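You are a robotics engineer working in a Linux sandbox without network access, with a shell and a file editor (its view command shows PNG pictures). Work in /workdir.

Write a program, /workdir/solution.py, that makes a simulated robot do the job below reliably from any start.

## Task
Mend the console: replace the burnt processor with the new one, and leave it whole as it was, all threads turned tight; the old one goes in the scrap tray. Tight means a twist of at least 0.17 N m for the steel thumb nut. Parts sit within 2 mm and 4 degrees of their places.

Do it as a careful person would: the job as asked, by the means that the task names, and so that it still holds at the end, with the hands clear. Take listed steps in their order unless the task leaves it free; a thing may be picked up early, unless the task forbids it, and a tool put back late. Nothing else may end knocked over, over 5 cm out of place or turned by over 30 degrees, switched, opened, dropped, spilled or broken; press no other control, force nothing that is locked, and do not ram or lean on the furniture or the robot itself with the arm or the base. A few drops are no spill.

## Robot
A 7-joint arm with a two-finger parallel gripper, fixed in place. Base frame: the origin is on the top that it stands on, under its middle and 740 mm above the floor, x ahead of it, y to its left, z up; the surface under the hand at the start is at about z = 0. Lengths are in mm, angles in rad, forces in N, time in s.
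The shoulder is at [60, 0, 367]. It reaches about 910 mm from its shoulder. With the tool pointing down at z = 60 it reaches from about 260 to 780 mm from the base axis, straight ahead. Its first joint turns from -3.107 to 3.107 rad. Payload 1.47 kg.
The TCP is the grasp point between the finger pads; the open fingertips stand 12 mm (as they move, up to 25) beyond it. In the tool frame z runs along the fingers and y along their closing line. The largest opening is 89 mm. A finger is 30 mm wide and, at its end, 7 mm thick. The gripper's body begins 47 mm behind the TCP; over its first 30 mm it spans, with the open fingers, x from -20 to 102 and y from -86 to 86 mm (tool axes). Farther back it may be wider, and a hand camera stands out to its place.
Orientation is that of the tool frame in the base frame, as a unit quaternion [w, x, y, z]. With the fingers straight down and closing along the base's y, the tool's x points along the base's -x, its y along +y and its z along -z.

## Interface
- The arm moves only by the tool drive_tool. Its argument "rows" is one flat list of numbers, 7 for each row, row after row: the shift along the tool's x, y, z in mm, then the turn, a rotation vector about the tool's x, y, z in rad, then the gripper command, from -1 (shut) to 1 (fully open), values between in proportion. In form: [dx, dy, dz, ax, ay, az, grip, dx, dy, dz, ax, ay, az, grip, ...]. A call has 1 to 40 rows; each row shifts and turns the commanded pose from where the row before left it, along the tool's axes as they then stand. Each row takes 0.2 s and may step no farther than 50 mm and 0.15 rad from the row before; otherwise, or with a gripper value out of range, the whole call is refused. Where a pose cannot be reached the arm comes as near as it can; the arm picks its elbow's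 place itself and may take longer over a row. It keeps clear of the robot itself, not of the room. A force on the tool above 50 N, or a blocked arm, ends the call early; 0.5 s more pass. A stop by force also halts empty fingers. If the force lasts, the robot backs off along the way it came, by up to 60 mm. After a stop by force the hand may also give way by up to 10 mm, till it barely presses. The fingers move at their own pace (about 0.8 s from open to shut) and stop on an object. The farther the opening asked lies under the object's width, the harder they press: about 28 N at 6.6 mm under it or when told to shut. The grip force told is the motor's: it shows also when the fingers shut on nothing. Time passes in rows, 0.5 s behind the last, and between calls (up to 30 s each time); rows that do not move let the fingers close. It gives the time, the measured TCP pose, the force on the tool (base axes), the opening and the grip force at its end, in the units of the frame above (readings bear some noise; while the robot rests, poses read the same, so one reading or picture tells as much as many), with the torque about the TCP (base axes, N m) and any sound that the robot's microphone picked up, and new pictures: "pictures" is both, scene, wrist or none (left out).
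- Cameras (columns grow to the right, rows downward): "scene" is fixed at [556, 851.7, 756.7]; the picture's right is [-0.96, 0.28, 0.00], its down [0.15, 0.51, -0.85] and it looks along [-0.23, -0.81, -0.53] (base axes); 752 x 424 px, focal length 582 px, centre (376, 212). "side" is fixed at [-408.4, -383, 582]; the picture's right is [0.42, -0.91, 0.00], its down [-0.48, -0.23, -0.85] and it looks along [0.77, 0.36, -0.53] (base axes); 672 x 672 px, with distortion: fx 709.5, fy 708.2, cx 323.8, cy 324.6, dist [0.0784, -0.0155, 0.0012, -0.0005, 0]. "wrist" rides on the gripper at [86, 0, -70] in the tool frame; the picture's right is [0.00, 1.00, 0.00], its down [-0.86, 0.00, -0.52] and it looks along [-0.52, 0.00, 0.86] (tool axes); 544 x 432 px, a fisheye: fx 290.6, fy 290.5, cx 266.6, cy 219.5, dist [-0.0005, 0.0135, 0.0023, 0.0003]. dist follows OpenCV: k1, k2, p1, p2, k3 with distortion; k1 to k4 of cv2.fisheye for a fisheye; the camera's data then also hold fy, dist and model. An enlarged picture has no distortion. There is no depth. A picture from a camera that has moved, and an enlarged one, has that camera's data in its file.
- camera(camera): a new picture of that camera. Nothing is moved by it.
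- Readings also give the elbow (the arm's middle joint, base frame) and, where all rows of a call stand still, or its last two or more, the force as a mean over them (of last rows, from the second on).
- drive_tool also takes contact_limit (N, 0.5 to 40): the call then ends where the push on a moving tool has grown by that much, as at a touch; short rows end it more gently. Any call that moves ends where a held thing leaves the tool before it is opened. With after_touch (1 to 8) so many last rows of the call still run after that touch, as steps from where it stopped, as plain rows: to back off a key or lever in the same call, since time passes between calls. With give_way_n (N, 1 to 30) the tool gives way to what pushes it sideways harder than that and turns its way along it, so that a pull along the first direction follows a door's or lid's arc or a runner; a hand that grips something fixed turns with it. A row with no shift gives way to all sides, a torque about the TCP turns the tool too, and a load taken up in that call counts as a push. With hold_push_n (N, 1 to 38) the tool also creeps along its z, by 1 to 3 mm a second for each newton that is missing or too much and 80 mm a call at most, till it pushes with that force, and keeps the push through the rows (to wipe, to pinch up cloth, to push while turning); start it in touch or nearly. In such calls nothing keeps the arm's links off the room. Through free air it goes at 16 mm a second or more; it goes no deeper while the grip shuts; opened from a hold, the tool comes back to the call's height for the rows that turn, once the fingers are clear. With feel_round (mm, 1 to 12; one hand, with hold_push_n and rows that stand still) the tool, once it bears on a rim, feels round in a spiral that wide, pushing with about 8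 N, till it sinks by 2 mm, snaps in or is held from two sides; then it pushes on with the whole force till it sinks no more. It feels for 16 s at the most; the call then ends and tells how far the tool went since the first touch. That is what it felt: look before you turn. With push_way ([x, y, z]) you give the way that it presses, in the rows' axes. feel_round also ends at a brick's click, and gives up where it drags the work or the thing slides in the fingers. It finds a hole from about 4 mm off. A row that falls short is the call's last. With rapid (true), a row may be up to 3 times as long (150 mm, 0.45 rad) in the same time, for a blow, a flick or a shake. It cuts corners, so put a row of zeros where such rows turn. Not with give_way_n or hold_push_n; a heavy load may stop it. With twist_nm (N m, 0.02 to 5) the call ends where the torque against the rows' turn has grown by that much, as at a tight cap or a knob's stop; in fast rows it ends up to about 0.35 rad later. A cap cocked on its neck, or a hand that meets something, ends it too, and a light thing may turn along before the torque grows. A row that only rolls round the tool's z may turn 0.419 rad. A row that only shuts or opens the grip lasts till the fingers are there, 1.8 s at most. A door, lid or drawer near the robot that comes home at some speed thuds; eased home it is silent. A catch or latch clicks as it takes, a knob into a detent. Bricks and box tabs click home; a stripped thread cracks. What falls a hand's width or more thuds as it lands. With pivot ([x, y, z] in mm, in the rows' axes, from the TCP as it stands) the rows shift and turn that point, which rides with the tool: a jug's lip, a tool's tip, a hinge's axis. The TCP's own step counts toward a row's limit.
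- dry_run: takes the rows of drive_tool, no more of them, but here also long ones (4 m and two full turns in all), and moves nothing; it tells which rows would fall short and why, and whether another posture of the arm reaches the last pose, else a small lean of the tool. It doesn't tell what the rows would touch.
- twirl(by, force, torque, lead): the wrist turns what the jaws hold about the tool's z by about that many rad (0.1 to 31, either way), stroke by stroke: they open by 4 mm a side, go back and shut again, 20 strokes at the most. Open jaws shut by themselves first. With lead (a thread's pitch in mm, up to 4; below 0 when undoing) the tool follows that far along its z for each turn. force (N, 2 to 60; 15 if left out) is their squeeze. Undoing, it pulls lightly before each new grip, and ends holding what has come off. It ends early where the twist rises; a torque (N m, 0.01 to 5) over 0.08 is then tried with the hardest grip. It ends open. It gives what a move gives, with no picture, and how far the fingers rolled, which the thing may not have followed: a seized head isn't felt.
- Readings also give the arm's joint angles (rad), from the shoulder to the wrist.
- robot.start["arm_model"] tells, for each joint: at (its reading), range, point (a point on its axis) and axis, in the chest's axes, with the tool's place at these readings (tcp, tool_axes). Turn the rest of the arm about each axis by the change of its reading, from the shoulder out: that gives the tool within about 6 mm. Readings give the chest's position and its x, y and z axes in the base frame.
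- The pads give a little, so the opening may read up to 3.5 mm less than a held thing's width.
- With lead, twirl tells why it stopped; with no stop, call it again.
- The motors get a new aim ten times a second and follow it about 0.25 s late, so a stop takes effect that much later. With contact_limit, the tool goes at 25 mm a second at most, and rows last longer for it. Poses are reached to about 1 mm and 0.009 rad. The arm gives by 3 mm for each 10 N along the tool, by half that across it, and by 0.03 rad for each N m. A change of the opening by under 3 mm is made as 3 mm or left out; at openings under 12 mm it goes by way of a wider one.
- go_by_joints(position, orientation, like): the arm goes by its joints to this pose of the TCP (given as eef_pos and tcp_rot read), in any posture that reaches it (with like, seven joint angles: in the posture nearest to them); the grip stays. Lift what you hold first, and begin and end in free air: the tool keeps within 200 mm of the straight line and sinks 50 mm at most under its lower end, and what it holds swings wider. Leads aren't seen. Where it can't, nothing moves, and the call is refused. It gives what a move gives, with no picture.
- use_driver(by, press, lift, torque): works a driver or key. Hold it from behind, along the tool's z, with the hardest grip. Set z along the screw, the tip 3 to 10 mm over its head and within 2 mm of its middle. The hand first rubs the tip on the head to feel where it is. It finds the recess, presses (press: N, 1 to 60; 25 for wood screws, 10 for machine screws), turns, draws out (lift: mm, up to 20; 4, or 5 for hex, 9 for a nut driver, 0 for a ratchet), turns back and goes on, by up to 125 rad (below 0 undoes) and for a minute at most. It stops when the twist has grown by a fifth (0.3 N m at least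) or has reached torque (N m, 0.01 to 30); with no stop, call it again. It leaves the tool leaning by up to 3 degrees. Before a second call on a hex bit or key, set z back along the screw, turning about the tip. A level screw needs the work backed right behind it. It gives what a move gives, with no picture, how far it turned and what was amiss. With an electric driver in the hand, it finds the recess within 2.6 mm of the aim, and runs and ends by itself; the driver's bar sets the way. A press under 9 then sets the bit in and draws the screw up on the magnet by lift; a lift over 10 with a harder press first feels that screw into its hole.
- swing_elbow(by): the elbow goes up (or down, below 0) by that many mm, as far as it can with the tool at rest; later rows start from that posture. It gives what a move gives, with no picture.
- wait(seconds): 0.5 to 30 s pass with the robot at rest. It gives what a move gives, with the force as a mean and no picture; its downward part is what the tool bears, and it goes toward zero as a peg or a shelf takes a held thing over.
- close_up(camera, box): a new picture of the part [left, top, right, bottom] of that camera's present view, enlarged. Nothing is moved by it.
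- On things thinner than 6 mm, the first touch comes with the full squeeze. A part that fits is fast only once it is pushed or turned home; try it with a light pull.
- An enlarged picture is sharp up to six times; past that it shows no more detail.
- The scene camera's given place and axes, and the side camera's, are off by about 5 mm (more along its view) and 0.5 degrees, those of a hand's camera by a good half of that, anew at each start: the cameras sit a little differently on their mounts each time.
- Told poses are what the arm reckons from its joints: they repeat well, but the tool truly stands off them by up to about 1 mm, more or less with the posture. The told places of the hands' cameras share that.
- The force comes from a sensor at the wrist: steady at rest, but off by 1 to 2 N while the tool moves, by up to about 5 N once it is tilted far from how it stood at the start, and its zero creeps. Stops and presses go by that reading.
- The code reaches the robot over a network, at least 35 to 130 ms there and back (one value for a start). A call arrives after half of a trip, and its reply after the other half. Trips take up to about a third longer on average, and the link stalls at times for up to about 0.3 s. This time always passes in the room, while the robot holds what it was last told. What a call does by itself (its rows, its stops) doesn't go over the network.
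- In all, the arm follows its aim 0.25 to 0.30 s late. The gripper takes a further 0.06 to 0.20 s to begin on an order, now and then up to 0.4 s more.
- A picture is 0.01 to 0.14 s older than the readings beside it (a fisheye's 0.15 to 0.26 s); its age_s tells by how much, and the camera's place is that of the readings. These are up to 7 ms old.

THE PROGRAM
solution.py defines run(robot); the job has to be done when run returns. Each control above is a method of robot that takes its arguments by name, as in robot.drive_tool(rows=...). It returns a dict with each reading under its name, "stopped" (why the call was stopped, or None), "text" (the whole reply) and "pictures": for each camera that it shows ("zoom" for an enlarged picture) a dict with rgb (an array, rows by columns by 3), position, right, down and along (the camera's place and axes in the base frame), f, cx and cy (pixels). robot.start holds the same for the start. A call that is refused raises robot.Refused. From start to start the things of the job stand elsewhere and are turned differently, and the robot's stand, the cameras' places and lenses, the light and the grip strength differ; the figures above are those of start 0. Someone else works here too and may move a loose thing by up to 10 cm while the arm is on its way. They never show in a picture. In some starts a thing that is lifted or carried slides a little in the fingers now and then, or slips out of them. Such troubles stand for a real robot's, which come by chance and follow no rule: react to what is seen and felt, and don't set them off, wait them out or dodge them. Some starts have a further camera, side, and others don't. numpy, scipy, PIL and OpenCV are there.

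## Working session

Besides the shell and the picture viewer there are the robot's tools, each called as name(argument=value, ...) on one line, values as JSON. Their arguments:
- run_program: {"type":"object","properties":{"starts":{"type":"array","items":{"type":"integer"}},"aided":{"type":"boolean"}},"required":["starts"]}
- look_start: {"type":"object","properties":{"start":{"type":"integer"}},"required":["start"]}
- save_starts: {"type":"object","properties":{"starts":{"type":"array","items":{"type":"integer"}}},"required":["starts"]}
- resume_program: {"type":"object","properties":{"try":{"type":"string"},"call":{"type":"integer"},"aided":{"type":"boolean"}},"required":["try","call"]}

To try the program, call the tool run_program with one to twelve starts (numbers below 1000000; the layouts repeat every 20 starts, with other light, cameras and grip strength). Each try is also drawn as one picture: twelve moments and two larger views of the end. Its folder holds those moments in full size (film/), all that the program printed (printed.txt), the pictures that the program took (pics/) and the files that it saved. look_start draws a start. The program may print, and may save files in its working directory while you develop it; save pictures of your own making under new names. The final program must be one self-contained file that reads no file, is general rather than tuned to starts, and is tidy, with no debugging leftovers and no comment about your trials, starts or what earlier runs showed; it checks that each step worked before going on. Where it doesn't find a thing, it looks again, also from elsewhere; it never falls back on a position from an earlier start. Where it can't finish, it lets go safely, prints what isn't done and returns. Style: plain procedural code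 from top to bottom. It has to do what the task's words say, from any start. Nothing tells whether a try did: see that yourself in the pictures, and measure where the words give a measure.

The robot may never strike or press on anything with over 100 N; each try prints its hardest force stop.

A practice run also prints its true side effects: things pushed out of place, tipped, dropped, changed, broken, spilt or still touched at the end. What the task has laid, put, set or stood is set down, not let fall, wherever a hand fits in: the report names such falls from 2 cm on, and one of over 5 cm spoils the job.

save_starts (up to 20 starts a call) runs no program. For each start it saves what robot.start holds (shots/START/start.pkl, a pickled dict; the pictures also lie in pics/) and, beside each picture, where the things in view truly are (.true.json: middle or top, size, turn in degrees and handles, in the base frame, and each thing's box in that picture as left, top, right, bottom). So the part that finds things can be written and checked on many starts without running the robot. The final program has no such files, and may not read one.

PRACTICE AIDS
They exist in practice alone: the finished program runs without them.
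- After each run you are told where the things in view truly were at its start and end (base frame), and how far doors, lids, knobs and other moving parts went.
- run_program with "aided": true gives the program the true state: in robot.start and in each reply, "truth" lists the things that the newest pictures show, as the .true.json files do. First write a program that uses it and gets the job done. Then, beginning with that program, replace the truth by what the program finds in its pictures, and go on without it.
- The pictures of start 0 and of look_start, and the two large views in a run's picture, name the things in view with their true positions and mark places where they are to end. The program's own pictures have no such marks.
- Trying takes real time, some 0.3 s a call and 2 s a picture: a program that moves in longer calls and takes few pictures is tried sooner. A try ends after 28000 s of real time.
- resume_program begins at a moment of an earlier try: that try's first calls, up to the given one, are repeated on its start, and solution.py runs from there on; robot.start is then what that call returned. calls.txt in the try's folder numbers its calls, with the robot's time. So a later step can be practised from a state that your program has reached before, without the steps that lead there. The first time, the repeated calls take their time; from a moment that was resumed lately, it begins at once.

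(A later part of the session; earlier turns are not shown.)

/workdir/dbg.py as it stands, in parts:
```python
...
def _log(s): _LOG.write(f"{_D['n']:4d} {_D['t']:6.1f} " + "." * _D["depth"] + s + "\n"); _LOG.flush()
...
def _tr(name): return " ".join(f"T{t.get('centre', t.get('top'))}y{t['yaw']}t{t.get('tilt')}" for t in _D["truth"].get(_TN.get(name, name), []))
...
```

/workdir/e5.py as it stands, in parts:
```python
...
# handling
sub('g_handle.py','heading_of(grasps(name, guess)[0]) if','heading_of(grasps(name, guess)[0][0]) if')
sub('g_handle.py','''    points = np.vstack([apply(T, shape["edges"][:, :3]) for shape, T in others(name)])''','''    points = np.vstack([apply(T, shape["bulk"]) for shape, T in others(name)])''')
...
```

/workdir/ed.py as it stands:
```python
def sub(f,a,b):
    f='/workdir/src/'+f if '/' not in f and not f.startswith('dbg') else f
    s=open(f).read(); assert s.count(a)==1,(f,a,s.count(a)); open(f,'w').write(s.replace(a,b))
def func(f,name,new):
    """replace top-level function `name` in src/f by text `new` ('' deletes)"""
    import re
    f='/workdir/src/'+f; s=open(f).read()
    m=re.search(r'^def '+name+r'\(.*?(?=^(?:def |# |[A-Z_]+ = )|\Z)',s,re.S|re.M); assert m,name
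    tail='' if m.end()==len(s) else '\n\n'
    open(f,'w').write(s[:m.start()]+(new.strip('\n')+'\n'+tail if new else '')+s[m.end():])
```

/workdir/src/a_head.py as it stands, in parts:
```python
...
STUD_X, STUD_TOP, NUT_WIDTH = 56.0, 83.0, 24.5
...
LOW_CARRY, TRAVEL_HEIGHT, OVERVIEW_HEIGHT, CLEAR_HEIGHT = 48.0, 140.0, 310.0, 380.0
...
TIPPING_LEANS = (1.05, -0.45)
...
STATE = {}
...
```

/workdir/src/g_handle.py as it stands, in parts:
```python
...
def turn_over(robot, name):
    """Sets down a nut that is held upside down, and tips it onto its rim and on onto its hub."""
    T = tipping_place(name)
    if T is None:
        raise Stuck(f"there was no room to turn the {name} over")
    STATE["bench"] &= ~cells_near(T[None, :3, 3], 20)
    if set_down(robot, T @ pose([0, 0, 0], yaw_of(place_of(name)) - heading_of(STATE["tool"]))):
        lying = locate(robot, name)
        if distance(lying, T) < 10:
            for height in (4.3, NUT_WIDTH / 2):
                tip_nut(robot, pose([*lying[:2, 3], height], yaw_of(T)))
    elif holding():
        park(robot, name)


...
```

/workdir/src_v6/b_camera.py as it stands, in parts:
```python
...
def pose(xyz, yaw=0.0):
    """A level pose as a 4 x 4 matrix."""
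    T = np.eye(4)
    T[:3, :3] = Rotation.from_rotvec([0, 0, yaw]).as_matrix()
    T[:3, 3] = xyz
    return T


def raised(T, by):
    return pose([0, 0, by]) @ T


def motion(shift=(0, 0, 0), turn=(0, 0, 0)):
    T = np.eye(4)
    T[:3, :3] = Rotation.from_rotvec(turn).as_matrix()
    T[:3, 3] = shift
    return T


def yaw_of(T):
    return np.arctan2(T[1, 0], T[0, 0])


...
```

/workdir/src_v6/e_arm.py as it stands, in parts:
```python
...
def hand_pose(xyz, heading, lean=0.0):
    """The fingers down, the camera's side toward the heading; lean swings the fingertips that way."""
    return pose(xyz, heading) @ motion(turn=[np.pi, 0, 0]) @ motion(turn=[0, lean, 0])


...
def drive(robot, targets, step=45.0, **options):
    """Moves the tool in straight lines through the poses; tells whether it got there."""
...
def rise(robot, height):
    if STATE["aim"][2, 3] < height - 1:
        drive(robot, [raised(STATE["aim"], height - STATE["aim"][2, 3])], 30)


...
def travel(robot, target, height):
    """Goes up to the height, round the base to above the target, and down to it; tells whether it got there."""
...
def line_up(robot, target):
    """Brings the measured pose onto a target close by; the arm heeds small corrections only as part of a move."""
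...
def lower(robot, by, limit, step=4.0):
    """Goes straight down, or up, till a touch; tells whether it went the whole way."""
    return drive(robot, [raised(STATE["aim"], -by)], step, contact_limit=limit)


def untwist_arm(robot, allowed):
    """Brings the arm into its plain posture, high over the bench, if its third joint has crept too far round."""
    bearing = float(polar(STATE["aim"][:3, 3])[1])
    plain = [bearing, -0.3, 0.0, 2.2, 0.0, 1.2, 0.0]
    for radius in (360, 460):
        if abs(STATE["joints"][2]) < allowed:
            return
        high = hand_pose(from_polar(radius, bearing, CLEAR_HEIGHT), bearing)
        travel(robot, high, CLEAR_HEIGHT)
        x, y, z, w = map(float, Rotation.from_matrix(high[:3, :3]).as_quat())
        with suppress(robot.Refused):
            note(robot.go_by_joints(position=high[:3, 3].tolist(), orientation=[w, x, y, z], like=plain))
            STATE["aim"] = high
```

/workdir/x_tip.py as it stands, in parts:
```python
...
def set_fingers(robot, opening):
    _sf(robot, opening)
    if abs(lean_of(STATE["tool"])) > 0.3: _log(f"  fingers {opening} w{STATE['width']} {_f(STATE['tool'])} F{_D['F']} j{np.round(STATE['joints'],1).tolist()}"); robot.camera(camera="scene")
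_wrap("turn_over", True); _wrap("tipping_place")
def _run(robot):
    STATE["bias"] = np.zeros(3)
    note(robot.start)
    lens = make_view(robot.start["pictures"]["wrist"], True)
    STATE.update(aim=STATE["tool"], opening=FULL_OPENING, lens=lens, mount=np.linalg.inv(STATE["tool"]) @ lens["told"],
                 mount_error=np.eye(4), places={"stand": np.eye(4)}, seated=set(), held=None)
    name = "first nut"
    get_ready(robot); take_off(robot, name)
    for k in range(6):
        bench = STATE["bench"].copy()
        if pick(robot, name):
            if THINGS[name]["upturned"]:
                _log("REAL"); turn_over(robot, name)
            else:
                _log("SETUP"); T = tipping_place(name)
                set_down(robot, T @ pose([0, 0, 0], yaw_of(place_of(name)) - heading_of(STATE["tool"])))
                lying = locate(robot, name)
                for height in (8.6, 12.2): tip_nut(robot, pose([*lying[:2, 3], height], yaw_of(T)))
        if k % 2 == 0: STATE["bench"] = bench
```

```bash
cd /workdir && for s in 140 141 142 146; do echo == $s; grep "TIPPED\|fingers \|REAL\|SETUP\|> tip\|Stuck\|out of reach\|blocked\|left the" runs/028_start$s/log.txt | cut -c1-170 | head -32; done
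```

```text
== 140
 166  281.9 SETUP
 178  306.7 > tip P(428.1,-5.9,8.6 y-58.1 t0.0)
 190  330.4   fingers 0 w24.1 H(421.8,4.0,30.9 h-58.1 l59.9) F[-0.3, -0.9, 0.8] j[1.4, 1.4, -0.6, 2.1, 2.6, -0.5, -0.5]
 194  338.9   fingers 33.5 w33.3 H(440.6,-24.2,29.5 h-57.7 l-25.7) F[-0.1, -0.2, 0.6] j[-0.7, 1.2, 0.7, 1.6, 2.7, -0.9, -2.1]
 198  341.9 TIPPED j[-0.8, 1.0, 0.9, 1.7, 2.7, -1.1, -2.0] T[446.0, 5.0, 12.0]y-149.0t90 T[281.0, -177.0, 76.0]y-135.0t0
 198  341.9 > tip P(428.1,-5.9,12.2 y-58.1 t0.0)
 206  359.1   fingers 0 w0.0 H(421.0,4.9,49.2 h-57.8 l60.1) F[0.0, -0.7, 1.0] j[0.6, 1.1, 0.2, 2.2, 1.6, -1.2, 0.2]
 210  367.3   fingers 33.5 w33.9 H(438.0,-22.9,28.8 h-58.3 l-25.9) F[-0.5, -0.3, 1.9] j[-0.9, 1.3, 0.9, 1.6, 2.4, -1.0, -1.9]
 214  371.1 TIPPED j[-0.9, 1.1, 1.1, 1.7, 2.6, -1.1, -1.8] T[457.0, 12.0, 12.0]y-147.0t90 T[281.0, -177.0, 76.0]y-135.0t0
    raise Stuck(f"the {name} was not found")
<run_path>.Stuck: the first nut was not found
== 141
 163  284.1 SETUP
 175  305.1 > tip P(586.9,-194.0,8.6 y-20.2 t0.0)
 183  321.1   fingers 0 w24.2 H(575.1,-190.5,31.5 h-20.2 l60.2) F[-0.2, -0.2, -0.2] j[-0.0, 1.2, -0.3, 2.2, 0.0, -1.3, 0.3]
 187  328.3   fingers 33.5 w33.1 H(606.3,-201.2,29.3 h-20.4 l-25.8) F[0.2, -0.5, 0.1] j[-0.5, 1.3, 0.3, 0.9, -0.3, 1.4, 0.1]
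 191  331.6 TIPPED j[-0.5, 1.0, 0.3, 1.0, -0.2, 1.6, 0.1] T[583.0, -195.0, 12.0]y70.0t90 T[474.0, -324.0, 76.0]y-180.0t0
 191  331.6 > tip P(586.9,-194.0,12.2 y-20.2 t0.0)
 197  345.8   fingers 0 w24.2 H(575.9,-190.2,34.7 h-20.0 l60.4) F[0.2, -0.1, 0.1] j[0.0, 1.2, -0.4, 2.2, 0.0, -1.3, 0.4]
 201  353.3   fingers 33.5 w33.1 H(607.3,-201.3,29.4 h-20.3 l-25.6) F[0.1, -0.2, 0.4] j[-0.5, 1.3, 0.4, 0.9, -0.3, 1.4, 0.1]
 205  356.4 TIPPED j[-0.5, 1.1, 0.4, 1.0, -0.3, 1.6, 0.1] T[586.0, -193.0, 18.0]y116.0t176 T[474.0, -324.0, 76.0]y-180.0t0
 218  379.4 REAL
 230  400.3 .> tip P(584.8,-192.7,4.3 y-20.2 t0.0)
 238  416.5 .  fingers 0 w24.6 H(573.6,-188.3,26.7 h-20.3 l60.1) F[0.3, -0.3, -0.1] j[-0.1, 1.2, -0.3, 2.2, 0.0, -1.3, 0.3]
 242  423.1 .  fingers 33.5 w33.1 H(604.8,-200.3,29.5 h-20.4 l-25.6) F[0.2, -0.3, 0.2] j[-0.5, 1.2, 0.3, 1.0, -0.2, 1.4, 0.1]
 246  426.2 .TIPPED j[-0.5, 1.0, 0.3, 1.0, -0.2, 1.6, 0.1] T[605.0, -202.0, 7.0]y64.0t0 T[474.0, -324.0, 76.0]y-180.0t0
 246  426.2 .> tip P(584.8,-192.7,12.2 y-20.2 t0.0)
 259  447.8 .  fingers 0 w0.0 H(572.9,-188.6,35.2 h-20.3 l60.1) F[0.1, -0.3, -0.3] j[-0.0, 1.2, -0.3, 2.2, 0.0, -1.3, 0.4]
 263  454.2 .  fingers 33.5 w33.9 H(604.5,-200.2,41.4 h-20.1 l-25.8) F[0.1, -0.6, 0.5] j[-0.5, 1.2, 0.3, 1.0, -0.3, 1.4, 0.1]
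 267  457.4 .TIPPED j[-0.5, 1.0, 0.3, 1.0, -0.3, 1.6, 0.1] T[605.0, -202.0, 7.0]y64.0t0 T[474.0, -324.0, 76.0]y-180.0t0
 289  489.6 SETUP
 301  510.5 > tip P(632.1,-148.8,8.6 y-14.7 t0.0)
 311  528.7   fingers 0 w25.0 H(620.4,-146.3,30.6 h-14.5 l60.1) F[-0.2, -0.3, -0.2] j[0.1, 1.2, -0.3, 2.1, 0.0, -1.2, 0.4]
 315  535.5   fingers 33.5 w33.5 H(652.0,-155.3,29.3 h-15.0 l-24.3) F[0.3, 0.1, -0.3] j[-0.3, 1.5, 0.3, 0.5, -0.3, 1.6, 0.1]
 319  538.6 TIPPED j[-0.4, 1.2, 0.3, 0.6, -0.3, 1.7, 0.1] T[631.0, -148.0, 12.0]y76.0t90 T[474.0, -324.0, 76.0]y-180.0t0
 319  538.6 > tip P(632.1,-148.8,12.2 y-14.7 t0.0)
 332  560.2   fingers 0 w25.0 H(621.0,-145.6,34.1 h-14.8 l59.9) F[0.0, 0.0, -0.2] j[0.2, 1.2, -0.4, 2.1, 0.0, -1.2, 0.5]
 336  567.6   fingers 33.5 w33.5 H(653.2,-153.5,29.5 h-14.7 l-23.8) F[0.1, 0.0, 0.0] j[-0.4, 1.5, 0.4, 0.5, -0.3, 1.6, 0.1]
 340  570.9 TIPPED j[-0.4, 1.2, 0.4, 0.7, -0.3, 1.7, 0.1] T[632.0, -147.0, 7.0]y94.0t180 T[474.0, -324.0, 76.0]y-180.0t0
 355  595.5 REAL
 367  616.3 .> tip P(632.5,-145.5,4.3 y-14.2 t0.0)
 377  634.5 .  fingers 0 w25.0 H(620.9,-142.7,26.5 h-14.1 l60.5) F[0.0, -0.4, -0.2] j[0.1, 1.2, -0.4, 2.1, 0.0, -1.2, 0.4]
 381  641.7 .  fingers 33.5 w33.5 H(652.5,-150.1,29.6 h-14.3 l-24.2) F[-0.1, -0.5, -0.2] j[-0.3, 1.5, 0.3, 0.5, -0.3, 1.6, 0.1]
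 385  645.1 .TIPPED j[-0.4, 1.2, 0.3, 0.7, -0.3, 1.7, 0.1] T[636.0, -138.0, 12.0]y78.0t90 T[474.0, -324.0, 76.0]y-180.0t0
== 142
 169  280.8 SETUP
 181  303.4 > tip P(179.6,544.5,8.6 y77.7 t0.0)
 189  319.1   fingers 0 w24.1 H(177.4,533.6,30.9 h77.6 l60.2) F[1.2, -3.6, 0.9] j[1.7, 1.2, -0.3, 2.2, 0.0, -1.3, 0.4]
 193  326.3   fingers 33.5 w33.3 H(183.7,566.7,29.2 h77.6 l-25.9) F[-0.5, 0.9, 0.0] j[1.2, 1.3, 0.3, 0.9, -0.3, 1.4, 0.1]
 197  329.4 TIPPED j[1.2, 1.1, 0.4, 1.0, -0.3, 1.6, 0.1] T[175.0, 547.0, 12.0]y168.0t90 T[324.0, 374.0, 76.0]y-90.0t0
 197  329.4 > tip P(179.6,544.5,12.2 y77.7 t0.0)
 207  348.0   fingers 0 w24.1 H(177.0,532.2,34.2 h77.3 l60.1) F[0.8, -3.5, 1.1] j[1.8, 1.2, -0.4, 2.2, 0.0, -1.2, 0.5]
 211  355.4   fingers 33.5 w33.3 H(185.1,565.2,29.2 h77.6 l-26.0) F[-0.4, 1.0, 0.2] j[1.1, 1.3, 0.4, 0.9, -0.4, 1.5, 0.2]
 215  358.7 TIPPED j[1.1, 1.1, 0.4, 1.0, -0.3, 1.6, 0.2] T[181.0, 546.0, 7.0]y-131.0t180 T[324.0, 374.0, 76.0]y-90.0t0
 230  384.7 REAL
 242  404.9 .> tip P(179.3,543.7,4.3 y77.7 t0.0)
 255  426.6 .  fingers 0 w24.1 H(177.1,530.4,25.3 h77.5 l60.5) F[1.0, -3.1, 1.7] j[1.8, 1.3, -0.4, 2.2, 0.0, -1.3, 0.5]
 259  433.4 .  fingers 33.5 w33.3 H(183.2,563.4,29.3 h77.6 l-25.7) F[-0.4, 1.3, 0.0] j[1.2, 1.3, 0.4, 1.0, -0.4, 1.4, 0.2]
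 263  436.4 .TIPPED j[1.1, 1.0, 0.4, 1.0, -0.3, 1.6, 0.2] T[183.0, 547.0, 12.0]y167.0t90 T[324.0, 374.0, 76.0]y-90.0t0
 263  436.4 .> tip P(179.3,543.7,12.2 y77.7 t0.0)
 273  454.9 .  fingers 0 w24.1 H(176.6,531.6,34.1 h77.8 l59.9) F[1.1, -3.5, 0.9] j[1.8, 1.2, -0.5, 2.2, 0.0, -1.2, 0.5]
 277  462.3 .  fingers 33.5 w33.3 H(183.0,566.1,29.5 h77.8 l-25.7) F[-0.1, 1.5, 0.1] j[1.1, 1.3, 0.4, 0.9, -0.4, 1.5, 0.2]
 281  465.4 .TIPPED j[1.1, 1.1, 0.5, 1.0, -0.4, 1.6, 0.2] T[180.0, 549.0, 7.0]y121.0t0 T[324.0, 374.0, 76.0]y-90.0t0
 298  491.9 SETUP
 310  512.5 > tip P(112.1,548.1,8.6 y84.5 t0.0)
 316  526.6   fingers 0 w24.8 H(111.3,536.9,29.6 h84.5 l59.9) F[1.5, -3.1, 1.3] j[1.8, 1.2, -0.3, 2.2, 0.0, -1.3, 0.3]
 320  533.6   fingers 33.5 w33.7 H(114.0,569.7,29.1 h84.5 l-26.0) F[0.0, 1.6, 0.3] j[1.3, 1.2, 0.3, 1.0, -0.3, 1.4, 0.1]
 324  536.8 TIPPED j[1.3, 1.0, 0.3, 1.1, -0.2, 1.6, 0.1] T[112.0, 548.0, 12.0]y175.0t90 T[324.0, 374.0, 76.0]y-90.0t0
 324  536.8 > tip P(112.1,548.1,12.2 y84.5 t0.0)
 337  558.3   fingers 0 w24.1 H(111.6,537.1,34.4 h84.6 l60.2) F[1.6, -3.3, 0.7] j[1.8, 1.2, -0.3, 2.2, 0.0, -1.3, 0.4]
 341  565.8   fingers 33.5 w33.3 H(114.7,570.4,29.4 h84.6 l-25.7) F[-0.1, 1.8, 0.3] j[1.3, 1.2, 0.3, 1.0, -0.3, 1.4, 0.1]
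 345  568.8 TIPPED j[1.3, 1.0, 0.4, 1.1, -0.3, 1.6, 0.1] T[115.0, 546.0, 7.0]y-139.0t180 T[324.0, 374.0, 76.0]y-90.0t0
 360  592.5 REAL
 372  612.7 .> tip P(112.0,555.2,4.3 y84.6 t0.0)
 385  633.8 .  fingers 0 w24.5 H(110.7,543.5,26.4 h84.6 l60.1) F[1.3, -3.0, 1.3] j[1.8, 1.2, -0.3, 2.2, 0.0, -1.3, 0.4]
 389  640.3 .  fingers 33.5 w33.3 H(113.5,575.9,29.3 h84.6 l-25.7) F[0.0, 1.7, 0.2] j[1.3, 1.2, 0.3, 1.0, -0.3, 1.4, 0.1]
 393  643.5 .TIPPED j[1.3, 1.0, 0.4, 1.0, -0.3, 1.6, 0.1] T[111.0, 580.0, 7.0]y110.0t0 T[324.0, 374.0, 76.0]y-90.0t0
== 146
 168  292.2 SETUP
 180  314.0 > tip P(561.5,348.8,8.6 y63.5 t0.0)
 193  336.2   fingers 0 w23.9 H(556.5,337.7,31.2 h63.5 l60.2) F[0.1, -0.1, -0.2] j[-0.5, 1.5, 0.9, 2.1, -0.4, -0.5, -1.2]
 196  342.3 .! drive_tool {'contact_limit': 3} [568.1, 366.1, 28.9] w23.9 F[0.2, -0.1, 0.1] j[-0.1 -0.4] out of reach, approached as far as the arm can: row 10 (row 10: t
 197  343.5   fingers 33.5 w33.2 H(568.7,366.7,28.9 h63.5 l-23.3) F[-0.1, 0.2, 0.0] j[0.7, 1.5, -0.1, 0.4, -0.0, 1.6, -0.4]
 201  346.9 TIPPED j[0.7, 1.2, -0.2, 0.6, -0.0, 1.6, -0.4] T[551.0, 351.0, 12.0]y154.0t90 T[635.0, 177.0, 76.0]y-135.0t0
 201  346.9 > tip P(561.5,348.8,12.2 y63.5 t0.0)
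 209  363.7   fingers 0 w24.3 H(555.7,338.4,34.6 h63.5 l60.2) F[0.1, 0.1, 0.3] j[-0.6, 1.6, 1.1, 2.1, 0.0, -0.4, -1.7]
 212  370.6 .! drive_tool {'contact_limit': 3} [568.6, 365.5, 28.9] w24.3 F[-0.4, -0.1, 2.9] j[-0.3 -0.4] out of reach, approached as far as the arm can: row 12 (row 12: 
 213  371.7   fingers 33.5 w33.2 H(569.3,366.2,28.5 h63.5 l-23.2) F[1.2, -0.9, 3.5] j[0.7, 1.5, -0.3, 0.4, 0.1, 1.6, -0.4]
 217  375.0 TIPPED j[0.8, 1.2, -0.2, 0.7, 0.0, 1.6, -0.5] T[558.0, 345.0, 7.0]y-175.0t180 T[635.0, 177.0, 76.0]y-135.0t0
 230  398.5 REAL
 242  419.4 .> tip P(555.4,345.2,4.3 y63.4 t0.0)
 255  441.5 .  fingers 0 w24.3 H(549.5,334.4,26.4 h63.4 l59.9) F[0.3, 0.0, -0.1] j[-0.6, 1.6, 1.0, 2.1, -0.1, -0.5, -1.5]
 259  448.1 .  fingers 33.5 w33.2 H(564.2,363.3,28.8 h63.2 l-24.2) F[0.4, 0.0, 0.0] j[0.8, 1.5, -0.3, 0.5, 0.1, 1.6, -0.5]
 263  451.4 .TIPPED j[0.8, 1.2, -0.3, 0.7, 0.1, 1.6, -0.5] T[554.0, 349.0, 12.0]y154.0t90 T[635.0, 177.0, 76.0]y-135.0t0
 263  451.4 .> tip P(555.4,345.2,12.2 y63.4 t0.0)
 276  473.9 .  fingers 0 w24.9 H(549.3,333.2,33.7 h63.6 l60.1) F[-0.1, 0.1, 0.3] j[-0.7, 1.8, 1.2, 2.1, 0.4, -0.5, -2.2]
 280  482.1 .  fingers 33.5 w33.2 H(564.2,363.5,29.0 h63.5 l-24.5) F[0.0, 0.0, 0.1] j[0.8, 1.5, -0.4, 0.5, 0.3, 1.6, -0.5]
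 284  485.6 .TIPPED j[0.9, 1.2, -0.5, 0.7, 0.2, 1.7, -0.5] T[556.0, 349.0, 7.0]y79.0t0 T[635.0, 177.0, 76.0]y-135.0t0
 303  515.4 SETUP
 315  538.3 > tip P(518.6,314.5,8.6 y34.5 t0.0)
 328  560.6   fingers 0 w24.9 H(509.1,307.4,31.0 h34.4 l60.1) F[0.2, -0.1, 0.1] j[-0.1, 1.4, 0.7, 2.2, -0.1, -1.2, -0.9]
 332  568.1   fingers 33.5 w33.6 H(535.0,325.9,29.0 h34.5 l-26.0) F[0.0, -0.1, 0.1] j[0.8, 1.3, -0.4, 1.0, 0.4, 1.4, -0.2]
 336  571.5 TIPPED j[0.8, 1.0, -0.5, 1.0, 0.4, 1.6, -0.2] T[515.0, 313.0, 12.0]y125.0t90 T[635.0, 177.0, 76.0]y-135.0t0
 336  571.5 > tip P(518.6,314.5,12.2 y34.5 t0.0)
 344  588.5   fingers 0 w23.9 H(508.3,306.9,34.3 h34.5 l60.0) F[0.2, 0.0, -0.3] j[-0.0, 1.3, 0.6, 2.2, -0.0, -1.3, -0.7]
 348  596.6   fingers 33.5 w33.2 H(535.9,327.0,29.0 h34.7 l-25.8) F[0.3, 0.3, -0.1] j[0.9, 1.3, -0.5, 1.0, 0.5, 1.5, -0.2]
 352  599.9 TIPPED j[0.9, 1.1, -0.5, 1.0, 0.4, 1.6, -0.2] T[511.0, 311.0, 7.0]y165.0t180 T[635.0, 177.0, 76.0]y-135.0t0
 372  631.0 REAL
 384  652.3 .> tip P(514.3,310.7,4.3 y34.4 t0.0)
 397  675.0 .  fingers 0 w24.9 H(504.1,303.9,26.9 h34.5 l60.3) F[0.5, -0.1, 0.3] j[0.2, 1.2, 0.4, 2.2, -0.0, -1.3, -0.4]
```

```bash
cd /workdir && python3 - <<'E'
import sys; sys.path.insert(0,'/workdir')
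from ed import *
func('g_handle.py','tip_nut','''
def tip_nut(robot, place):
    """Turns over the nut that lies upside down at the place: onto its rim, and on onto its hub.

    For each quarter turn the hand leans far over, grips with a corner of its pads and swings to the other side.
    In between, the open fingers stay round the nut, which would roll away.
    """
    def hand(lean, height):
        return place @ hand_pose([0, 0, height], 0, lean) @ motion([13, 0, -21.5])

    taking, leaving = TIPPING_LEANS
    travel(robot, hand(taking, 120), TRAVEL_HEIGHT)
    if drive(robot, [hand(taking, 35)], 5, contact_limit=5):
        line_up(robot, hand(taking, 35))
        for height, leans in ((4.3, [taking]), (NUT_WIDTH / 2, np.linspace(leaving, taking, 8))):
            drive(robot, [hand(lean, height + 3) for lean in leans], 4, contact_limit=6)
            lower(robot, 3, 3, 1)
            set_fingers(robot, 0)
            gripped = abs(STATE["width"] - NUT_WIDTH) < 4
            if gripped and drive(robot, [raised(STATE["aim"], 20), hand(leaving, 32)], 10):
                lower(robot, 26, 3, 2)
            set_fingers(robot, NUT_WIDTH + 7)
            if not gripped:
                break
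    rise(robot, TRAVEL_HEIGHT)
''')
sub('g_handle.py','''            for height in (4.3, NUT_WIDTH / 2):
                tip_nut(robot, pose([*lying[:2, 3], height], yaw_of(T)))
''','''            tip_nut(robot, pose([*lying[:2, 3], 0], yaw_of(T)))
''')
sub('g_handle.py','"""Sets down a nut that is held upside down, and tips it onto its rim and on onto its hub."""','"""Sets down a nut that is held upside down where there is room, and turns it the right way up."""')
sub('e_arm.py','if abs(STATE["joints"][2]) < allowed:','if max(abs(STATE["joints"][2]), abs(STATE["joints"][4])) < allowed:')
sub('e_arm.py','if its third joint has crept too far round.','if upper arm or forearm has rolled too far.')
s=open('x_tip.py').read()
s=s.replace('for height in (8.6, 12.2): tip_nut(robot, pose([*lying[:2, 3], height], yaw_of(T)))','''_D["setup"] = 1; tip_nut(robot, pose([*lying[:2, 3], 0], yaw_of(T))); _D["setup"] = 0''')
s=s.replace('; robot.camera(camera="scene")','; robot.camera(camera="scene"); _log("      " + _tr("first nut"))')
open('x_tip.py','w').write(s)
E
awk 'length>120{print FILENAME": "FNR}' src/*.py; python3 build.py debug x_tip.py
```

```text
1624 lines
```

run_program(starts=[140,141,142,146,143,147,157,155], aided=true)

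```text
start 140: the program ran to its end; ended at 880 s after 500 calls; force stops 0; side effects: none; picture: runs/029_start140/film.png
truly, at the start (base frame, mm): new processor middle [380.0, 86.0, 15.0], turned -135.0 degrees; heat sink middle [321.0, -137.0, 47.0], turned -135.0 degrees; cooling fan middle [321.0, -137.0, 62.0], turned -135.0 degrees; steel thumb nut middle [361.0, -98.0, 76.0], turned -135.0 degrees; steel thumb nut middle [281.0, -177.0, 76.0], turned -135.0 degrees; scrap tray top [137.0, -309.0, 4.0], turned 47.0 degrees; open console middle [331.0, -147.0, 42.0], turned -135.0 degrees; red plug middle [614.0, 94.0, 6.0], turned 45.0 degrees; leaflet middle [489.0, -317.0, 133.0], turned -133.0 degrees; red patch lead middle [549.0, 183.0, 3.0]; red plug middle [639.0, 118.0, 6.0], turned 45.0 degrees
truly, at the end (base frame, mm): new processor middle [380.0, 86.0, 15.0], turned -135.0 degrees; heat sink middle [321.0, -137.0, 48.0], turned -135.0 degrees; cooling fan middle [321.0, -137.0, 63.0], turned -134.0 degrees; steel thumb nut middle [505.0, 3.0, 7.0], turned 117.0 degrees; steel thumb nut middle [281.0, -177.0, 76.0], turned -135.0 degrees; scrap tray top [137.0, -309.0, 4.0], turned 47.0 degrees; red plug middle [614.0, 94.0, 6.0], turned 45.0 degrees; red patch lead middle [549.0, 183.0, 3.0]; red plug middle [639.0, 118.0, 6.0], turned 45.0 degrees; open console middle [331.0, -147.0, 42.0], turned -135.0 degrees; blue plug middle [664.0, 143.0, 6.0], turned 45.0 degrees; blue patch lead middle [598.0, 233.0, 3.0]; blue plug middle [688.0, 167.0, 6.0], turned 45.0 degrees; leaflet middle [489.0, -317.0, 133.0], turned -133.0 degrees; yellow plug middle [632.0, 365.0, 6.0], turned -45.0 degrees; yellow plug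 middle [608.0, 389.0, 6.0], turned -45.0 degrees
t 879.7 calls 500

start 141: the program ran to its end; ended at 815 s after 503 calls; force stops 0; side effects: none; picture: runs/029_start141/film.png
truly, at the start (base frame, mm): new processor middle [730.0, -208.0, 15.0], turned -180.0 degrees; heat sink middle [530.0, -324.0, 47.0], turned 180.0 degrees; cooling fan middle [530.0, -324.0, 62.0], turned -180.0 degrees; steel thumb nut middle [586.0, -324.0, 76.0], turned -180.0 degrees; steel thumb nut middle [474.0, -324.0, 76.0], turned -180.0 degrees; scrap tray top [315.0, -254.0, 4.0], turned 32.0 degrees; memory card middle [169.0, -368.0, 37.0], turned -180.0 degrees; sound card middle [124.0, -368.0, 37.0], turned -180.0 degrees; processor card middle [79.0, -368.0, 37.0], turned -180.0 degrees; leaflet middle [-110.0, -577.0, 133.0], turned 180.0 degrees; video card middle [89.0, -238.0, 37.0], turned -180.0 degrees; scrap tray middle [315.0, -254.0, 11.0], turned -148.0 degrees; guide comb middle [-100.0, -253.0, 18.0], turned -180.0 degrees
truly, at the end (base frame, mm): new processor middle [730.0, -208.0, 15.0], turned -180.0 degrees; heat sink middle [530.0, -324.0, 48.0], turned -179.0 degrees; cooling fan middle [530.0, -324.0, 63.0], turned -179.0 degrees; steel thumb nut middle [632.0, -172.0, 12.0], turned 68.0 degrees; steel thumb nut middle [474.0, -324.0, 76.0], turned -180.0 degrees; burnt processor middle [530.0, -324.0, 25.0], turned -180.0 degrees; scrap tray top [315.0, -254.0, 4.0], turned 32.0 degrees; open console middle [530.0, -338.0, 42.0], turned -180.0 degrees; red patch lead middle [918.0, -259.0, 3.0]; red plug middle [901.0, -368.0, 6.0], turned 0.0 degrees; scrap tray middle [315.0, -254.0, 11.0], turned -148.0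 degrees; red plug middle [935.0, -368.0, 6.0], turned 0.0 degrees; leaflet middle [599.0, -573.0, 133.0], turned -180.0 degrees; blue patch lead middle [988.0, -258.0, 3.0]; blue plug middle [971.0, -368.0, 6.0], turned 0.0 degrees; blue plug middle [1005.0, -368.0, 6.0], turned 0.0 degrees
t 814.4 calls 503

start 142: the program ran to its end; ended at 798 s after 486 calls; force stops 0; side effects: none; picture: runs/029_start142/film.png
truly, at the start (base frame, mm): new processor middle [208.0, 630.0, 15.0], turned -90.0 degrees; heat sink middle [324.0, 430.0, 47.0], turned -90.0 degrees; cooling fan middle [324.0, 430.0, 62.0], turned -90.0 degrees; steel thumb nut middle [324.0, 486.0, 76.0], turned -90.0 degrees; steel thumb nut middle [324.0, 374.0, 76.0], turned -90.0 degrees; scrap tray top [452.0, 194.0, 4.0], turned 92.0 degrees; open console middle [338.0, 430.0, 42.0], turned -90.0 degrees; scrap tray middle [452.0, 194.0, 11.0], turned -88.0 degrees; memory card middle [368.0, 69.0, 37.0], turned -90.0 degrees; leaflet middle [553.0, 476.0, 133.0], turned -95.0 degrees
truly, at the end (base frame, mm): new processor middle [208.0, 630.0, 15.0], turned -90.0 degrees; heat sink middle [324.0, 430.0, 48.0], turned -90.0 degrees; cooling fan middle [324.0, 430.0, 63.0], turned -90.0 degrees; steel thumb nut middle [136.0, 461.0, 7.0], turned 72.0 degrees; steel thumb nut middle [324.0, 374.0, 76.0], turned -90.0 degrees; burnt processor middle [324.0, 430.0, 25.0], turned -90.0 degrees; scrap tray top [452.0, 194.0, 4.0], turned 92.0 degrees; open console middle [338.0, 430.0, 42.0], turned -90.0 degrees; red patch lead middle [258.0, 818.0, 3.0]; leaflet middle [553.0, 476.0, 133.0], turned -95.0 degrees; red plug middle [368.0, 801.0, 6.0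], turned 90.0 degrees; scrap tray middle [452.0, 194.0, 11.0], turned -88.0 degrees
t 797.9 calls 486

start 146: the program ran to its end; ended at 779 s after 451 calls; force stops 0; side effects: none; picture: runs/029_start146/film.png
truly, at the start (base frame, mm): new processor middle [734.0, 440.0, 15.0], turned -135.0 degrees; heat sink middle [675.0, 216.0, 47.0], turned -135.0 degrees; cooling fan middle [675.0, 216.0, 62.0], turned -135.0 degrees; steel thumb nut middle [714.0, 256.0, 76.0], turned -135.0 degrees; steel thumb nut middle [635.0, 177.0, 76.0], turned -135.0 degrees; scrap tray top [453.0, 108.0, 4.0], turned 49.0 degrees; scrap tray middle [453.0, 108.0, 11.0], turned -131.0 degrees; video card middle [302.0, -35.0, 37.0], turned -135.0 degrees; memory card middle [450.0, -70.0, 37.0], turned -135.0 degrees
truly, at the end (base frame, mm): new processor middle [734.0, 440.0, 15.0], turned -135.0 degrees; heat sink middle [674.0, 216.0, 48.0], turned -134.0 degrees; cooling fan middle [674.0, 216.0, 63.0], turned -134.0 degrees; steel thumb nut middle [516.0, 348.0, 7.0], turned 20.0 degrees; steel thumb nut middle [635.0, 177.0, 76.0], turned -135.0 degrees; scrap tray top [453.0, 108.0, 4.0], turned 49.0 degrees; open console middle [684.0, 206.0, 42.0], turned -135.0 degrees; scrap tray middle [453.0, 108.0, 11.0], turned -131.0 degrees; leaflet middle [773.0, 9.0, 133.0], turned -133.0 degrees; memory card middle [450.0, -70.0, 37.0], turned -135.0 degrees; video card middle [302.0, -35.0, 37.0], turned -135.0 degrees
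t 778.3 calls 451

start 143: the program ran to its end; ended at 510 s after 333 calls; force stops 0; side effects: none; picture: runs/029_start143/film.png
truly, at the start (base frame, mm): new processor middle [416.0, 122.0, 15.0], turned -135.0 degrees; heat sink middle [356.0, -102.0, 47.0], turned -135.0 degrees; cooling fan middle [356.0, -102.0, 62.0], turned -135.0 degrees; steel thumb nut middle [396.0, -62.0, 76.0], turned -135.0 degrees; steel thumb nut middle [317.0, -141.0, 76.0], turned -135.0 degrees; burnt processor middle [356.0, -102.0, 24.0], turned -135.0 degrees; scrap tray top [226.0, -249.0, 4.0], turned 17.0 degrees; leaflet middle [522.0, -288.0, 133.0], turned -134.0 degrees; open console middle [366.0, -112.0, 42.0], turned -135.0 degrees; scrap tray middle [226.0, -249.0, 11.0], turned -163.0 degrees
truly, at the end (base frame, mm): new processor middle [416.0, 122.0, 15.0], turned -135.0 degrees; heat sink middle [356.0, -102.0, 48.0], turned -134.0 degrees; cooling fan middle [356.0, -102.0, 63.0], turned -134.0 degrees; steel thumb nut middle [472.0, 15.0, 12.0], turned 35.0 degrees; steel thumb nut middle [316.0, -142.0, 76.0], turned -135.0 degrees; burnt processor middle [356.0, -102.0, 25.0], turned -135.0 degrees; scrap tray top [226.0, -249.0, 4.0], turned 17.0 degrees; open console middle [366.0, -112.0, 42.0], turned -135.0 degrees; leaflet middle [522.0, -288.0, 133.0], turned -134.0 degrees; scrap tray middle [226.0, -249.0, 11.0], turned -163.0 degrees; memory card middle [132.0, -388.0, 37.0], turned -135.0 degrees; red plug middle [650.0, 129.0, 6.0], turned 45.0 degrees
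e)
  File "solution.py", line 1542, in w
    try: r = fn(*a, **k)
             ~~^^^^^^^^^
  File "solution.py", line 1031, in reach_for
    T = locate(robot, name)
  File "solution.py", line 1542, in w
    try: r = fn(*a, **k)
             ~~^^^^^^^^^
  File "solution.py", line 962, in locate
    found = search(robot, name) if T is None else T
            ~~~~~~^^^^^^^^^^^^^
  File "solution.py", line 1542, in w
    try: r = fn(*a, **k)
             ~~^^^^^^^^^
  File "solution.py", line 877, in search
    raise Stuck(f"the {name} was not found")
<run_path>.Stuck: the first nut was not found

t 509.7 calls 333

start 147: the program ran to its end; ended at 778 s after 462 calls; force stops 0; side effects: none; picture: runs/029_start147/film.png
truly, at the start (base frame, mm): new processor middle [208.0, 630.0, 15.0], turned -90.0 degrees; heat sink middle [324.0, 430.0, 47.0], turned -90.0 degrees; cooling fan middle [324.0, 430.0, 62.0], turned -90.0 degrees; steel thumb nut middle [324.0, 486.0, 76.0], turned -90.0 degrees; steel thumb nut middle [324.0, 374.0, 76.0], turned -90.0 degrees; scrap tray top [297.0, 210.0, 4.0], turned 66.0 degrees; scrap tray middle [297.0, 210.0, 11.0], turned -114.0 degrees; open console middle [338.0, 430.0, 42.0], turned -90.0 degrees; leaflet middle [535.0, 340.0, 133.0], turned -90.0 degrees; memory card middle [368.0, 69.0, 37.0], turned -90.0 degrees; sound card middle [368.0, 24.0, 37.0], turned -90.0 degrees; video card middle [238.0, -11.0, 37.0], turned -90.0 degrees; processor card middle [368.0, -21.0, 37.0], turned -90.0 degrees
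truly, at the end (base frame, mm): new processor middle [208.0, 630.0, 15.0], turned -90.0 degrees; heat sink middle [324.0, 430.0, 48.0], turned -90.0 degrees; cooling fan middle [324.0, 430.0, 63.0], turned -90.0 degrees; steel thumb nut middle [77.0, 641.0, 7.0], turned -75.0 degrees; steel thumb nut middle [324.0, 374.0, 76.0], turned -90.0 degrees; scrap tray top [297.0, 210.0, 4.0], turned 66.0 degrees; red patch lead middle [259.0, 818.0, 3.0]; blue patch lead middle [258.0, 888.0, 3.0]; red plug middle [368.0, 801.0, 6.0], turned 90.0 degrees; open console middle [338.0, 430.0, 42.0], turned -90.0 degrees; red plug middle [368.0, 835.0, 6.0], turned 90.0 degrees; blue plug middle [368.0, 871.0, 6.0], turned 90.0 degrees; blue plug middle [368.0, 905.0, 6.0], turned 90.0 degrees; yellow plug middle [155.0, 1005.0, 6.0], turned 0.0 degrees; yellow plug middle [189.0, 1005.0, 6.0], turned 0.0 degrees
t 778.2 calls 462

start 157: the program ran to its end; ended at 634 s after 348 calls; force stops 0; side effects: cpu nut0 is still touched; picture: runs/029_start157/film.png
truly, at the start (base frame, mm): new processor middle [451.0, 157.0, 15.0], turned -135.0 degrees; heat sink middle [392.0, -67.0, 47.0], turned -135.0 degrees; cooling fan middle [392.0, -67.0, 62.0], turned -135.0 degrees; steel thumb nut middle [431.0, -27.0, 76.0], turned -135.0 degrees; steel thumb nut middle [352.0, -106.0, 76.0], turned -135.0 degrees; scrap tray top [197.0, -147.0, 4.0], turned 51.0 degrees; leaflet middle [538.0, -264.0, 133.0], turned -138.0 degrees; open console middle [402.0, -76.0, 42.0], turned -135.0 degrees; scrap tray middle [197.0, -147.0, 11.0], turned -129.0 degrees
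truly, at the end (base frame, mm): new processor middle [451.0, 157.0, 15.0], turned -135.0 degrees; heat sink middle [392.0, -66.0, 48.0], turned -135.0 degrees; cooling fan middle [392.0, -66.0, 63.0], turned -135.0 degrees; steel thumb nut middle [380.0, 265.0, 120.0], turned -70.0 degrees; steel thumb nut middle [352.0, -106.0, 76.0], turned -135.0 degrees; burnt processor middle [392.0, -66.0, 25.0], turned -135.0 degrees; scrap tray top [197.0, -147.0, 4.0], turned 51.0 degrees; red patch lead middle [620.0, 254.0, 3.0]; blue patch lead middle [669.0, 303.0, 3.0]; red plug middle [685.0, 165.0, 6.0], turned 45.0 degrees; red plug middle [709.0, 189.0, 6.0], turned 45.0 degrees; open console middle [402.0, -76.0, 42.0], turned -135.0 degrees; blue plug middle [735.0, 214.0, 6.0], turned 45.0 degrees; blue plug middle [759.0, 238.0, 6.0], turned 45.0 degrees
Traceback (most recent call last):
  File "solution.py", line 1588, in run
    try: _run(_Robot(robot))
         ~~~~^^^^^^^^^^^^^^^
  File "solution.py", line 1617, in _run
    _log("REAL"); turn_over(robot, name)
                  ~~~~~~~~~^^^^^^^^^^^^^
  File "solution.py", line 1542, in w
    try: r = fn(*a, **k)
             ~~^^^^^^^^^
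  File "solution.py", line 1270, in turn_over
    raise Stuck(f"there was no room to turn the {name} over")
<run_path>.Stuck: there was no room to turn the first nut over

t 633.7 calls 348

start 155: the program ran to its end; ended at 299 s after 171 calls; force stops 0; side effects: cpu nut0 is still touched; picture: runs/029_start155/film.png
truly, at the start (base frame, mm): new processor middle [663.0, 369.0, 15.0], turned -135.0 degrees; heat sink middle [604.0, 146.0, 47.0], turned -135.0 degrees; cooling fan middle [604.0, 146.0, 62.0], turned -135.0 degrees; steel thumb nut middle [644.0, 185.0, 76.0], turned -135.0 degrees; steel thumb nut middle [564.0, 106.0, 76.0], turned -135.0 degrees; scrap tray top [458.0, 11.0, 4.0], turned 61.0 degrees; scrap tray middle [458.0, 11.0, 11.0], turned -119.0 degrees; memory card middle [380.0, -141.0, 37.0], turned -135.0 degrees; video card middle [231.0, -106.0, 37.0], turned -135.0 degrees; open console middle [614.0, 136.0, 42.0], turned -135.0 degrees; sound card middle [348.0, -173.0, 37.0], turned -135.0 degrees; processor card middle [316.0, -205.0, 37.0], turned -135.0 degrees
truly, at the end (base frame, mm): new processor middle [663.0, 369.0, 15.0], turned -135.0 degrees; heat sink middle [604.0, 146.0, 48.0], turned -135.0 degrees; cooling fan middle [604.0, 146.0, 63.0], turned -135.0 degrees; steel thumb nut middle [509.0, 237.0, 122.0], turned 91.0 degrees; steel thumb nut middle [564.0, 106.0, 76.0], turned -135.0 degrees; scrap tray top [458.0, 11.0, 4.0], turned 61.0 degrees; open console middle [614.0, 136.0, 42.0], turned -135.0 degrees; scrap tray middle [458.0, 11.0, 11.0], turned -119.0 degrees; leaflet middle [812.0, 43.0, 133.0], turned -133.0 degrees; memory card middle [380.0, -141.0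, 37.0], turned -135.0 degrees; red patch lead middle [832.0, 466.0, 3.0]; red plug middle [897.0, 377.0, 6.0], turned 45.0 degrees
Traceback (most recent call last):
  File "solution.py", line 1588, in run
    try: _run(_Robot(robot))
         ~~~~^^^^^^^^^^^^^^^
  File "solution.py", line 1620, in _run
    set_down(robot, T @ pose([0, 0, 0], yaw_of(place_of(name)) - heading_of(STATE["tool"])))
                    ~~^~~~~~~~~~~~~~~~~~~~~~~~~~~~~~~~~~~~~~~~~~~~~~~~~~~~~~~~~~~~~~~~~~~~~
ValueError: matmul: Input operand 0 does not have enough dimensions (has 0, gufunc core with signature (n?,k),(k,m?)->(n?,m?) requires 1)

t 299.1 calls 171
```

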